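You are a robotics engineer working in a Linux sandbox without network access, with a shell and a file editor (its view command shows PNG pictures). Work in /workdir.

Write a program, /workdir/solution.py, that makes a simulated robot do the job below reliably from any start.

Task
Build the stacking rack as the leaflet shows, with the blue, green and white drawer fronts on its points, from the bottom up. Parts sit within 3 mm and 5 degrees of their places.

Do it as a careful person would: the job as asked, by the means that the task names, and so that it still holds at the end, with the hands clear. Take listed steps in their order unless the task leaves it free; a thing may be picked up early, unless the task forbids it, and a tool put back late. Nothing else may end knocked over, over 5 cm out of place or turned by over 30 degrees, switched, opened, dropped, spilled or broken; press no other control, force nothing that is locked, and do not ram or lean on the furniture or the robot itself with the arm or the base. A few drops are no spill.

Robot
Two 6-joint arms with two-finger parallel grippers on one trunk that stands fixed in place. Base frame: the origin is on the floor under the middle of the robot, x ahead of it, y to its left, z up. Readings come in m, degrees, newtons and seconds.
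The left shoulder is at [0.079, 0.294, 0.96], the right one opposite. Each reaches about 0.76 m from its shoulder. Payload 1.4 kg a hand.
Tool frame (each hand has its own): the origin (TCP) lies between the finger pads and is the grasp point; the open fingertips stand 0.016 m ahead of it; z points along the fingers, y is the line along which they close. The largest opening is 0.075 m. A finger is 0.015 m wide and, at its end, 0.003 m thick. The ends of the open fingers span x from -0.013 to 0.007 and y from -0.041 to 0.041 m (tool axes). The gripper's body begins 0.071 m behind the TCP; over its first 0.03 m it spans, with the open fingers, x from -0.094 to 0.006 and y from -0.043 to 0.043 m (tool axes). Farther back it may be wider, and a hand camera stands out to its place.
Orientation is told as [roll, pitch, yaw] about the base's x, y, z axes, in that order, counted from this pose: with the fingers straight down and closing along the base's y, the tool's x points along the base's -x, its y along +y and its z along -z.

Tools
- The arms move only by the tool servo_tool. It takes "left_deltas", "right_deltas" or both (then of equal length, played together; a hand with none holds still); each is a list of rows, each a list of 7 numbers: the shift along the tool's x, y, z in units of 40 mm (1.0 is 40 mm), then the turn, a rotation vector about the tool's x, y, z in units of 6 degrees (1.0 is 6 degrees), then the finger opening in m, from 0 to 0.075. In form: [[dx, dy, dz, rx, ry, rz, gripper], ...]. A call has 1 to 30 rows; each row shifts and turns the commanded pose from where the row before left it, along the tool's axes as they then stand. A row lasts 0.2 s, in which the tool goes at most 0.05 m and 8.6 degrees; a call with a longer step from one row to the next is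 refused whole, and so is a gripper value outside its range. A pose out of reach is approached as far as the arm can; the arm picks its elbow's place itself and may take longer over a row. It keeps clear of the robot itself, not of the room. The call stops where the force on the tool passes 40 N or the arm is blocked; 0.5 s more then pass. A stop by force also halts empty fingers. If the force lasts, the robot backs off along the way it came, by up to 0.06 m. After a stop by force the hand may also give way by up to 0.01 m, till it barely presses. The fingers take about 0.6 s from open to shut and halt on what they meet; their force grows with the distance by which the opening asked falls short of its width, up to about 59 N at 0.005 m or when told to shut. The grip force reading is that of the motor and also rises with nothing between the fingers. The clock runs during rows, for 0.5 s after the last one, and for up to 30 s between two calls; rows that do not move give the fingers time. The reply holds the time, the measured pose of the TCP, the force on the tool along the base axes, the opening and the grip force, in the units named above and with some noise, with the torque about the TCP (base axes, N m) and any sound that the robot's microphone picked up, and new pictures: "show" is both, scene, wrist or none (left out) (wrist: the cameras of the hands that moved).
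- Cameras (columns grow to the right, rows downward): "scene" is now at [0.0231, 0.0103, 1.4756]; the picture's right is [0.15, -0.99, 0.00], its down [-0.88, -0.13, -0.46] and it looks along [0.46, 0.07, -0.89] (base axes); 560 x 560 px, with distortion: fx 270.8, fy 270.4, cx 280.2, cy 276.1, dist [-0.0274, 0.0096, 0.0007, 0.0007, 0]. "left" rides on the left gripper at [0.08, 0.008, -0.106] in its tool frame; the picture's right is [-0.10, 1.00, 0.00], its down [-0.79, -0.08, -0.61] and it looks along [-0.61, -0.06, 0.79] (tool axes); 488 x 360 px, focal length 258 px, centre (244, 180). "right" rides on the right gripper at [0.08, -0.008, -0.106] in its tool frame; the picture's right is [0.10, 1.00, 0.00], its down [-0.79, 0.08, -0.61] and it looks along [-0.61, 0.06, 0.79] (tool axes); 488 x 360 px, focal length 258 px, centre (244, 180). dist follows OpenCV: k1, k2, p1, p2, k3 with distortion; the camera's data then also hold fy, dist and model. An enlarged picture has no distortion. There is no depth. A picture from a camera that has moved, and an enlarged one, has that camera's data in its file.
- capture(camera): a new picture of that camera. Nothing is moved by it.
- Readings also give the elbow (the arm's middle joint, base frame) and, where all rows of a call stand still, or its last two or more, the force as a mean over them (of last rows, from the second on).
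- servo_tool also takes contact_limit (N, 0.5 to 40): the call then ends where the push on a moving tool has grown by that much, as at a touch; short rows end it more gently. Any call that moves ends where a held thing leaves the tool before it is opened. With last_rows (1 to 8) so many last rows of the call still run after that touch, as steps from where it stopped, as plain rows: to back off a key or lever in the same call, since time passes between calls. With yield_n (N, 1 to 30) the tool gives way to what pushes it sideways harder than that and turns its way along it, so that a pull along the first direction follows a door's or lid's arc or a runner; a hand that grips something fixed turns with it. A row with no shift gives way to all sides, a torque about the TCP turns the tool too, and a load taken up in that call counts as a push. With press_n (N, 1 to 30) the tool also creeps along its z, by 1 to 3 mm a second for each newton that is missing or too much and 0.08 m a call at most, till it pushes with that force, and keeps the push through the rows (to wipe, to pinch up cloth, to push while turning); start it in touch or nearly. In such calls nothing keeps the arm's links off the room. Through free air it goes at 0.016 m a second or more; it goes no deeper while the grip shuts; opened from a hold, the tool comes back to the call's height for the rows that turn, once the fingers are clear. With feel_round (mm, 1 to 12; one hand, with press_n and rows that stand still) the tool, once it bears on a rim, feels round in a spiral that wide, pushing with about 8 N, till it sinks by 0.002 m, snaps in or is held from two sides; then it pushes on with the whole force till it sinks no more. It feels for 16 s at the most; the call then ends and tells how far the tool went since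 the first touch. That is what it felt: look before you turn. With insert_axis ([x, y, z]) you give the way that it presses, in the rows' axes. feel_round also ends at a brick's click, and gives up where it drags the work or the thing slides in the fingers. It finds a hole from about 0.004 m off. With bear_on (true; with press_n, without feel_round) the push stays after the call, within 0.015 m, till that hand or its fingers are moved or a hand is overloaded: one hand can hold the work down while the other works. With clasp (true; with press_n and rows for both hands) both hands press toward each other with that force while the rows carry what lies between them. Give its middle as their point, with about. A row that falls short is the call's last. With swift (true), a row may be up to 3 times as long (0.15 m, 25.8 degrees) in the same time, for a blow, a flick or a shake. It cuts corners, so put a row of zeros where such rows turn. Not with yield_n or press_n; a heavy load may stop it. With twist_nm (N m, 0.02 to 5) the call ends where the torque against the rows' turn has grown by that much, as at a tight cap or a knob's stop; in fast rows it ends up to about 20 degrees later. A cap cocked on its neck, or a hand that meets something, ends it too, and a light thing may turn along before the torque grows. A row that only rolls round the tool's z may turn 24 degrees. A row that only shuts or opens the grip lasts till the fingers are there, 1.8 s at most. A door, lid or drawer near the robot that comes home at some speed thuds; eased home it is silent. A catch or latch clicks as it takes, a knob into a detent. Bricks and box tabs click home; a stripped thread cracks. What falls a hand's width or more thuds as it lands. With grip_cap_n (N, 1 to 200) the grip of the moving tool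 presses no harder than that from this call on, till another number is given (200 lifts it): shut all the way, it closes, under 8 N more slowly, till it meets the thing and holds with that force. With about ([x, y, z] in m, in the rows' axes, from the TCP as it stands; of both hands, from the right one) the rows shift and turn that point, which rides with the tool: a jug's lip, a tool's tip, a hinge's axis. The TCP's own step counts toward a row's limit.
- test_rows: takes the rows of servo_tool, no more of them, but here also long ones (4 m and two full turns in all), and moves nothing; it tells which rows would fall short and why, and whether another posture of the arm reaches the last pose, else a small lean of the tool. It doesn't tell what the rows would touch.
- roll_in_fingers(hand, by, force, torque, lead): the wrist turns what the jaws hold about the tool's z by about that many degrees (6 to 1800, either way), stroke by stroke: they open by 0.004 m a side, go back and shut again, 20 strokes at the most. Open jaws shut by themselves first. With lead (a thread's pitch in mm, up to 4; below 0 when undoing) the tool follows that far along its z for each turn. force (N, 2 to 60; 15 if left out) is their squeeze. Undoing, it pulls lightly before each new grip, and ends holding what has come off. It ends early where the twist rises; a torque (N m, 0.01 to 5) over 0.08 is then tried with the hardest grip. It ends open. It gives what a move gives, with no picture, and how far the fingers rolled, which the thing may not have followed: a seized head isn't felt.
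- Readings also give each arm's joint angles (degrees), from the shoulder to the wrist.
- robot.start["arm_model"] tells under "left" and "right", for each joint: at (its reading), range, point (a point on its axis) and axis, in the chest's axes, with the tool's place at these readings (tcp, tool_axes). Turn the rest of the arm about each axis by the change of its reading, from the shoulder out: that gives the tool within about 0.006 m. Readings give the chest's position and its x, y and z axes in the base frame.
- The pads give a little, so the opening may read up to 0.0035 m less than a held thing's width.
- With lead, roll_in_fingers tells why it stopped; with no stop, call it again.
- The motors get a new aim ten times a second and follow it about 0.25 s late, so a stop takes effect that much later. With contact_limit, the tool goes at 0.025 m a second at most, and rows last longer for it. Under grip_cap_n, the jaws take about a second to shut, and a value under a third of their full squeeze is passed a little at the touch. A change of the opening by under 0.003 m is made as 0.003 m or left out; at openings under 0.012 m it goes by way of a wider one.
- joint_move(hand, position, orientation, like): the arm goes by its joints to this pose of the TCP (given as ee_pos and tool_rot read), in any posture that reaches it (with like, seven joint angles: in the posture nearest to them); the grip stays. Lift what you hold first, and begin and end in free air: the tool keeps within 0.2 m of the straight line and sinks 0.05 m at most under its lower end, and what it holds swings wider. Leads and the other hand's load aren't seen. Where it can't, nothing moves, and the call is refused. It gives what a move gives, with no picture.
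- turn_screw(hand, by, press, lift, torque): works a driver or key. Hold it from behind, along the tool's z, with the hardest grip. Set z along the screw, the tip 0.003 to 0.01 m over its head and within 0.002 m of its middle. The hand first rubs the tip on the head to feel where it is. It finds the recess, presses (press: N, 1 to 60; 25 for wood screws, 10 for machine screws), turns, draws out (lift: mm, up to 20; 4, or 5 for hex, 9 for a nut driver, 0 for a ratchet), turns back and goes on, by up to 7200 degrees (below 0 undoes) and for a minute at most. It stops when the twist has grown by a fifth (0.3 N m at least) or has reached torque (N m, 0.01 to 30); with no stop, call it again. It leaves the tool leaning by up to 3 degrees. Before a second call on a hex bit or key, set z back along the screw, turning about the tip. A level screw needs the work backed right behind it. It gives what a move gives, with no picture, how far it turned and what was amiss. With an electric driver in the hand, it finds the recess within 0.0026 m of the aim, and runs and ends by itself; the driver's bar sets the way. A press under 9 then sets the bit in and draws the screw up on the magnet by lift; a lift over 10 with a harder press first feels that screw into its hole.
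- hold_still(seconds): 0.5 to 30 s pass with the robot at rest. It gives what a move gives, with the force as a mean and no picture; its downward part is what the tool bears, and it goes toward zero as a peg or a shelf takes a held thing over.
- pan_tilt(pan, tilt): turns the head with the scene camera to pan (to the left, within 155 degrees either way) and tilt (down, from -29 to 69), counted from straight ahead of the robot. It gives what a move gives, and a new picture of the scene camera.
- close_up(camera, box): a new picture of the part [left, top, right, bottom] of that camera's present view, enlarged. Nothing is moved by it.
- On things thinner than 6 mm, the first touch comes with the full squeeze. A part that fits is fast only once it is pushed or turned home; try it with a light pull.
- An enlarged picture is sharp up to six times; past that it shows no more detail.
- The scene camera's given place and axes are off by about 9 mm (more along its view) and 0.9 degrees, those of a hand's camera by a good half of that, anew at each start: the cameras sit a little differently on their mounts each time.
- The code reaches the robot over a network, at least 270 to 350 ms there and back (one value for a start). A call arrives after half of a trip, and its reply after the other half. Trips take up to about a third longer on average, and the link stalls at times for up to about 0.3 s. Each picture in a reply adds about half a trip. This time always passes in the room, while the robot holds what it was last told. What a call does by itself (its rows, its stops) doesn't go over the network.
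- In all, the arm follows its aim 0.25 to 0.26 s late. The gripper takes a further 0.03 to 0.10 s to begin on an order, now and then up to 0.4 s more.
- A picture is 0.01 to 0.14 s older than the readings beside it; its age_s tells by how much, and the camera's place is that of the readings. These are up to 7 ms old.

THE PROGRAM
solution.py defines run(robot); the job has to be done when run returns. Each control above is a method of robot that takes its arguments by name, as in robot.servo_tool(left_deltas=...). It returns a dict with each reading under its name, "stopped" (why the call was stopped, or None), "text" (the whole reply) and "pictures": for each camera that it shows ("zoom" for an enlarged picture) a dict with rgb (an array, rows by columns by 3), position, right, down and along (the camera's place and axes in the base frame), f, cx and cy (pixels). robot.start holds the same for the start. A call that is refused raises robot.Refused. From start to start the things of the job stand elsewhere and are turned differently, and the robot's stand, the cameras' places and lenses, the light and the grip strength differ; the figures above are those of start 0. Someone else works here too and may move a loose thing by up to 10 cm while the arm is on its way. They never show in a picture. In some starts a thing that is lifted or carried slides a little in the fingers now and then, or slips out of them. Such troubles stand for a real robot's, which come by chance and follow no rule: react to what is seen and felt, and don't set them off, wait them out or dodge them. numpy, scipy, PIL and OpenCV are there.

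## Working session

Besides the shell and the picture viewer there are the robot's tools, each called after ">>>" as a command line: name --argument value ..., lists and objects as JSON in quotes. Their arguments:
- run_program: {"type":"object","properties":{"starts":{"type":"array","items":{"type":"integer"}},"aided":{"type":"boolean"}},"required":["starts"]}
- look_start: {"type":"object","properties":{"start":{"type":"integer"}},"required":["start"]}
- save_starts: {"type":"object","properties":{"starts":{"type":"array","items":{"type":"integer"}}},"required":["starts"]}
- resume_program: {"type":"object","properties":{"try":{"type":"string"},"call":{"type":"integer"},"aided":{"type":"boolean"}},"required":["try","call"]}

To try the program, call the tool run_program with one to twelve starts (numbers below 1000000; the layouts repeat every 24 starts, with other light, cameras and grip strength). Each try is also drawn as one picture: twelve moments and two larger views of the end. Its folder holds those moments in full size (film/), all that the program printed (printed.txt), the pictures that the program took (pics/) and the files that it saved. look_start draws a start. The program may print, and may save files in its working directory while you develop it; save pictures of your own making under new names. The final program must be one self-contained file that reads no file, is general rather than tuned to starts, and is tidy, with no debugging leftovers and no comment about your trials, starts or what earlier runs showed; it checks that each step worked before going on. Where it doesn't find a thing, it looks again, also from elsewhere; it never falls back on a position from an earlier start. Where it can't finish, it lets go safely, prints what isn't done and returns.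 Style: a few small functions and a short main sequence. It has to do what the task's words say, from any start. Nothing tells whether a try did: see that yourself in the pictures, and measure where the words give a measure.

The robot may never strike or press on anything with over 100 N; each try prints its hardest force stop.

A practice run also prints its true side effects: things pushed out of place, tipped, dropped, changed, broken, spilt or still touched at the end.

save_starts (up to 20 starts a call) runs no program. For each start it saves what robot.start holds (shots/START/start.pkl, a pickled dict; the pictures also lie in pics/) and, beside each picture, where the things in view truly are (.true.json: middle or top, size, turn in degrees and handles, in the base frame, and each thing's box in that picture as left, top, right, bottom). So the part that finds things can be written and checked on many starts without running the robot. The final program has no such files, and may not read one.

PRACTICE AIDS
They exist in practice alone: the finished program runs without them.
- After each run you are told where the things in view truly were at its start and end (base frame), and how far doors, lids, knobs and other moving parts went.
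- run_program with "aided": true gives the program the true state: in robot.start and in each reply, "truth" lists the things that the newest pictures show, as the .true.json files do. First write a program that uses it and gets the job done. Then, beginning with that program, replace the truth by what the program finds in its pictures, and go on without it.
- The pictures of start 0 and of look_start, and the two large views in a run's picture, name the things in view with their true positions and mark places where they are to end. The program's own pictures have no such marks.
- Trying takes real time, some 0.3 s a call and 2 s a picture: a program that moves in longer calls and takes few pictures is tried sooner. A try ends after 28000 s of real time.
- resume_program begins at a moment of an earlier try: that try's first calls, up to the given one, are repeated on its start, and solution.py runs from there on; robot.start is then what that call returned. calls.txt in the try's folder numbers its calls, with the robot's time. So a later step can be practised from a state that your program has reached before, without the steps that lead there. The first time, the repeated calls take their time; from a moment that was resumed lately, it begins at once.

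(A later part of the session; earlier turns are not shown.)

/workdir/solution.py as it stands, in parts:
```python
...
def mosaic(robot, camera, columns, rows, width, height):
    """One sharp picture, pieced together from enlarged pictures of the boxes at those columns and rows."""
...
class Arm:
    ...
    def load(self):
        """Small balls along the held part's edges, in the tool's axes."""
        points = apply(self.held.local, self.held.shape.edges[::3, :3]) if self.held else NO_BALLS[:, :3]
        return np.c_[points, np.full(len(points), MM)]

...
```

```bash
cd /workdir/dev; cat > slips.py <<'EOF'
import glob,json,sys,numpy as np
from PIL import Image,ImageDraw
sys.dont_write_bytecode=True
sys.path.insert(0,'/workdir')
from solution import mosaic
class Fake:
    def __init__(s,fs): s.fs=iter(fs)
    def close_up(s,**k):
        f=next(s.fs); c=json.load(open(f)); c=c.get('camera',c) if isinstance(c.get('camera'),dict) else c
        return {'pictures':{'zoom':dict(c,rgb=np.array(Image.open(f[:-4]+'png').convert('RGB')))}}
M=Image.new('RGB',(1500,1500))
for i,(st,w,z) in enumerate(((512,'385_left',387),(22,'453_right',461),(22,'470_right',480),(22,'519_left',525))):
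    d=f'/workdir/runs/065_start{st}/pics/'
    a=Image.open(d+w+'.png').convert('RGB').resize((500,369)); 
    b=Image.fromarray(mosaic(Fake([f'{d}{z+k}_zoom.json' for k in range(6)]),'scene',(0,185,370),(90,275),190,190)['rgb'])
    W,H=b.size; b=b.crop((int(W*.08),int(H*.1),int(W*.98),int(H*.68))); b=b.resize((1000,int(1000*b.size[1]/b.size[0])))
    b=b.crop((0,0,1000,440)).resize((850,374))
    M.paste(a,(0,375*i)); M.paste(b,(510,375*i)); ImageDraw.Draw(M).text((4,375*i+4),f'{st} {w} / {z}',fill=(255,255,0))
M.crop((0,0,1360,1500)).save('/workdir/v/a.png')
EOF
python3 slips.py; ls ../runs/065_start512/pics | grep -E "^(38[5-9]|39|40)" | grep png | tr '\n' ' '
```

```text
385_left.png 387_zoom.png 388_zoom.png 389_zoom.png 390_zoom.png 391_zoom.png 392_zoom.png 396_left.png 397_left.png 398_left.png 402_left.png 409_zoom.png 
```

View /workdir/v/a.png

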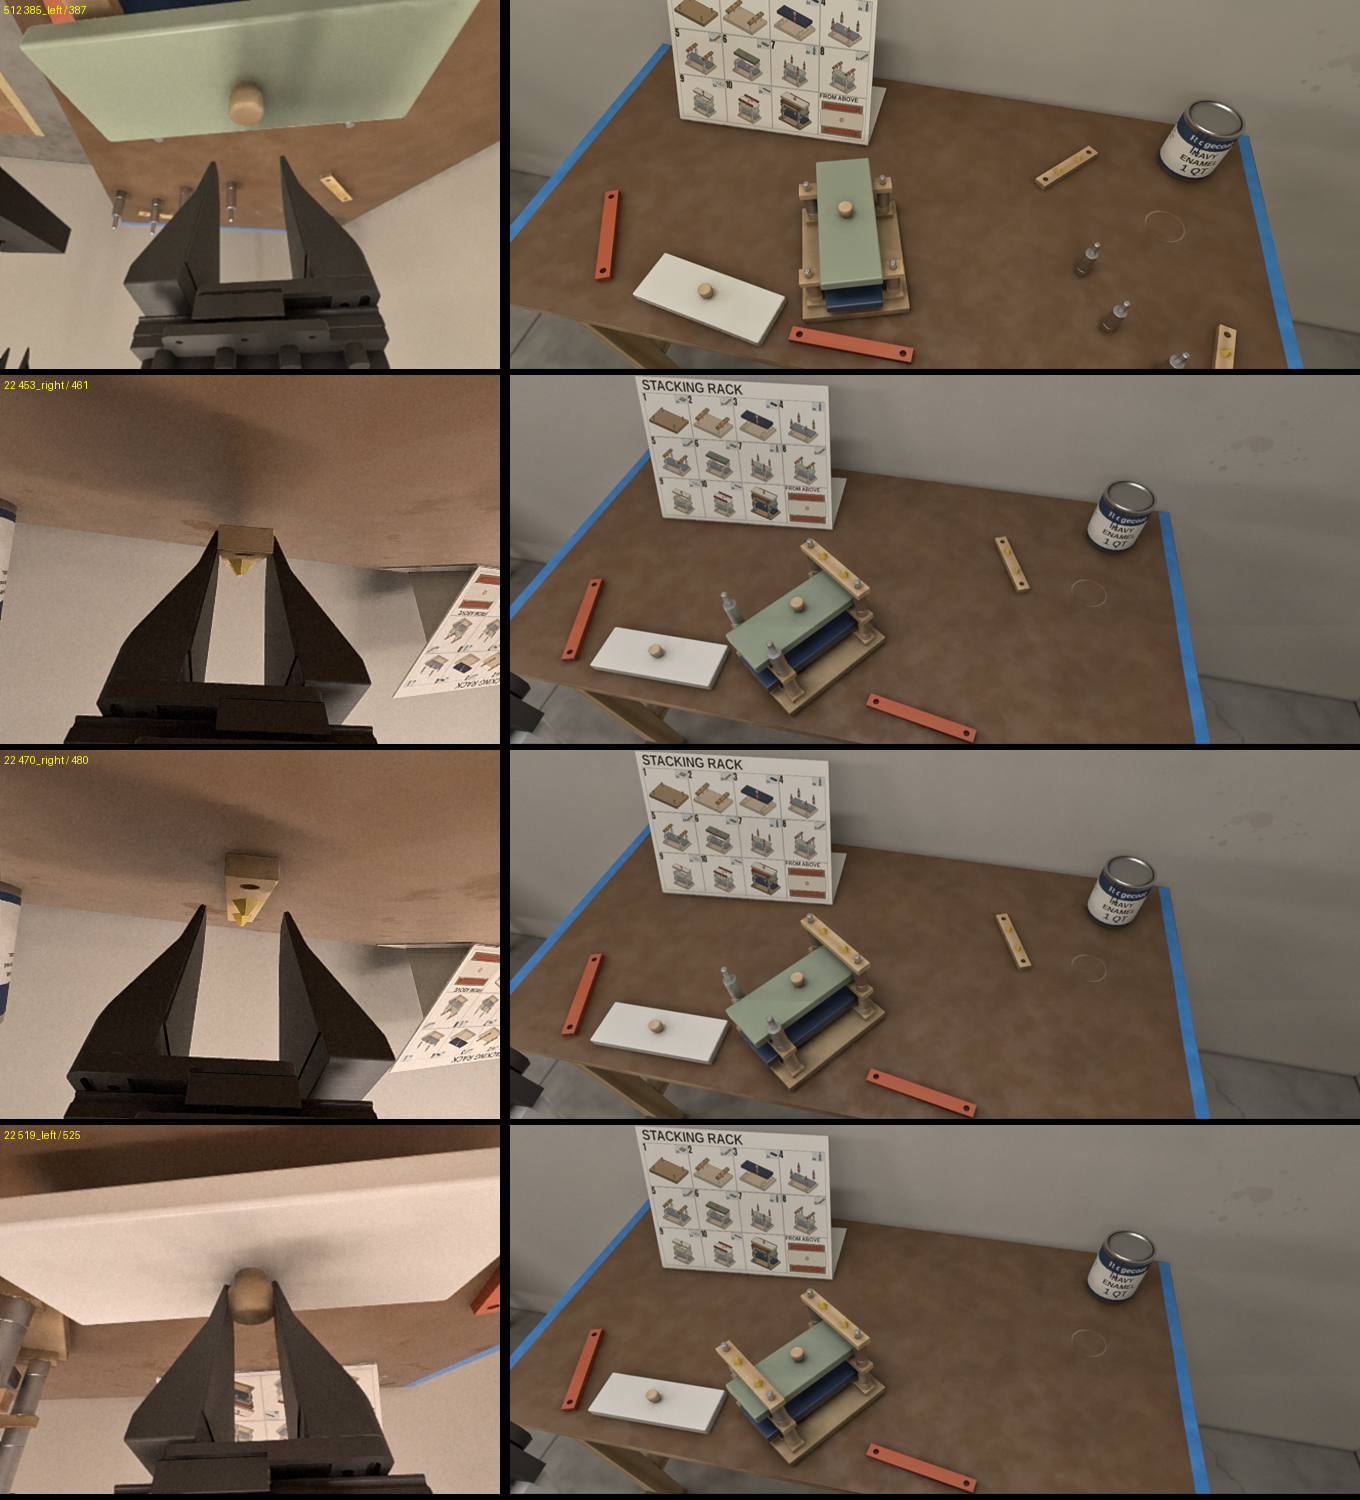

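```bash
cd /workdir/dev; sed -i "s/((512,'385_left',387),(22,'453_right',461),(22,'470_right',480),(22,'519_left',525))/((512,'402_left',409),)/; s/M.crop((0,0,1360,1500))/M.crop((0,0,1360,375))/" slips.py; python3 slips.py; cd ..; rm -rf __pycache__; md5sum solution.py runs/065_start18/solution.py; rm -f solution_clean_065.bak
```

```text
ef4f69a0df2db8cd7b63759fecd38d98  solution.py
ef4f69a0df2db8cd7b63759fecd38d98  runs/065_start18/solution.py
```

View /workdir/v/a.png

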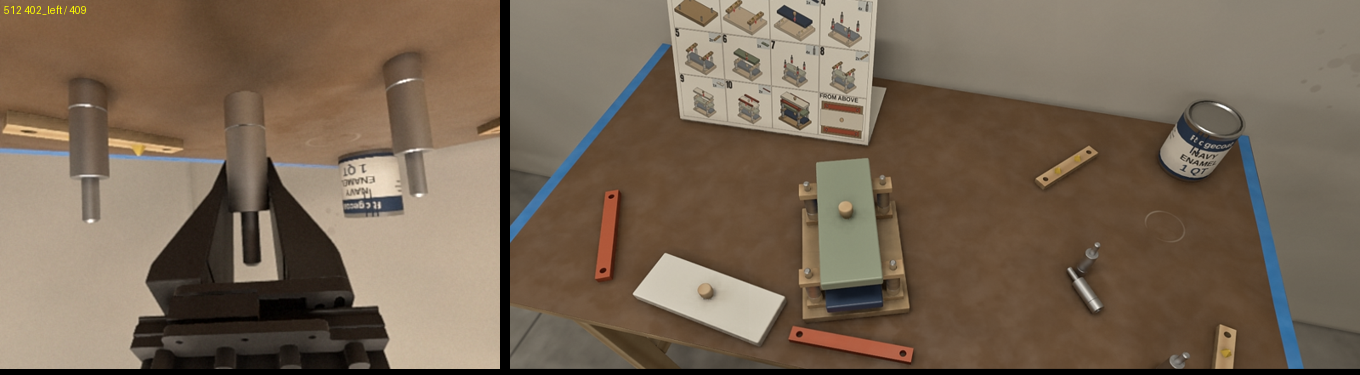

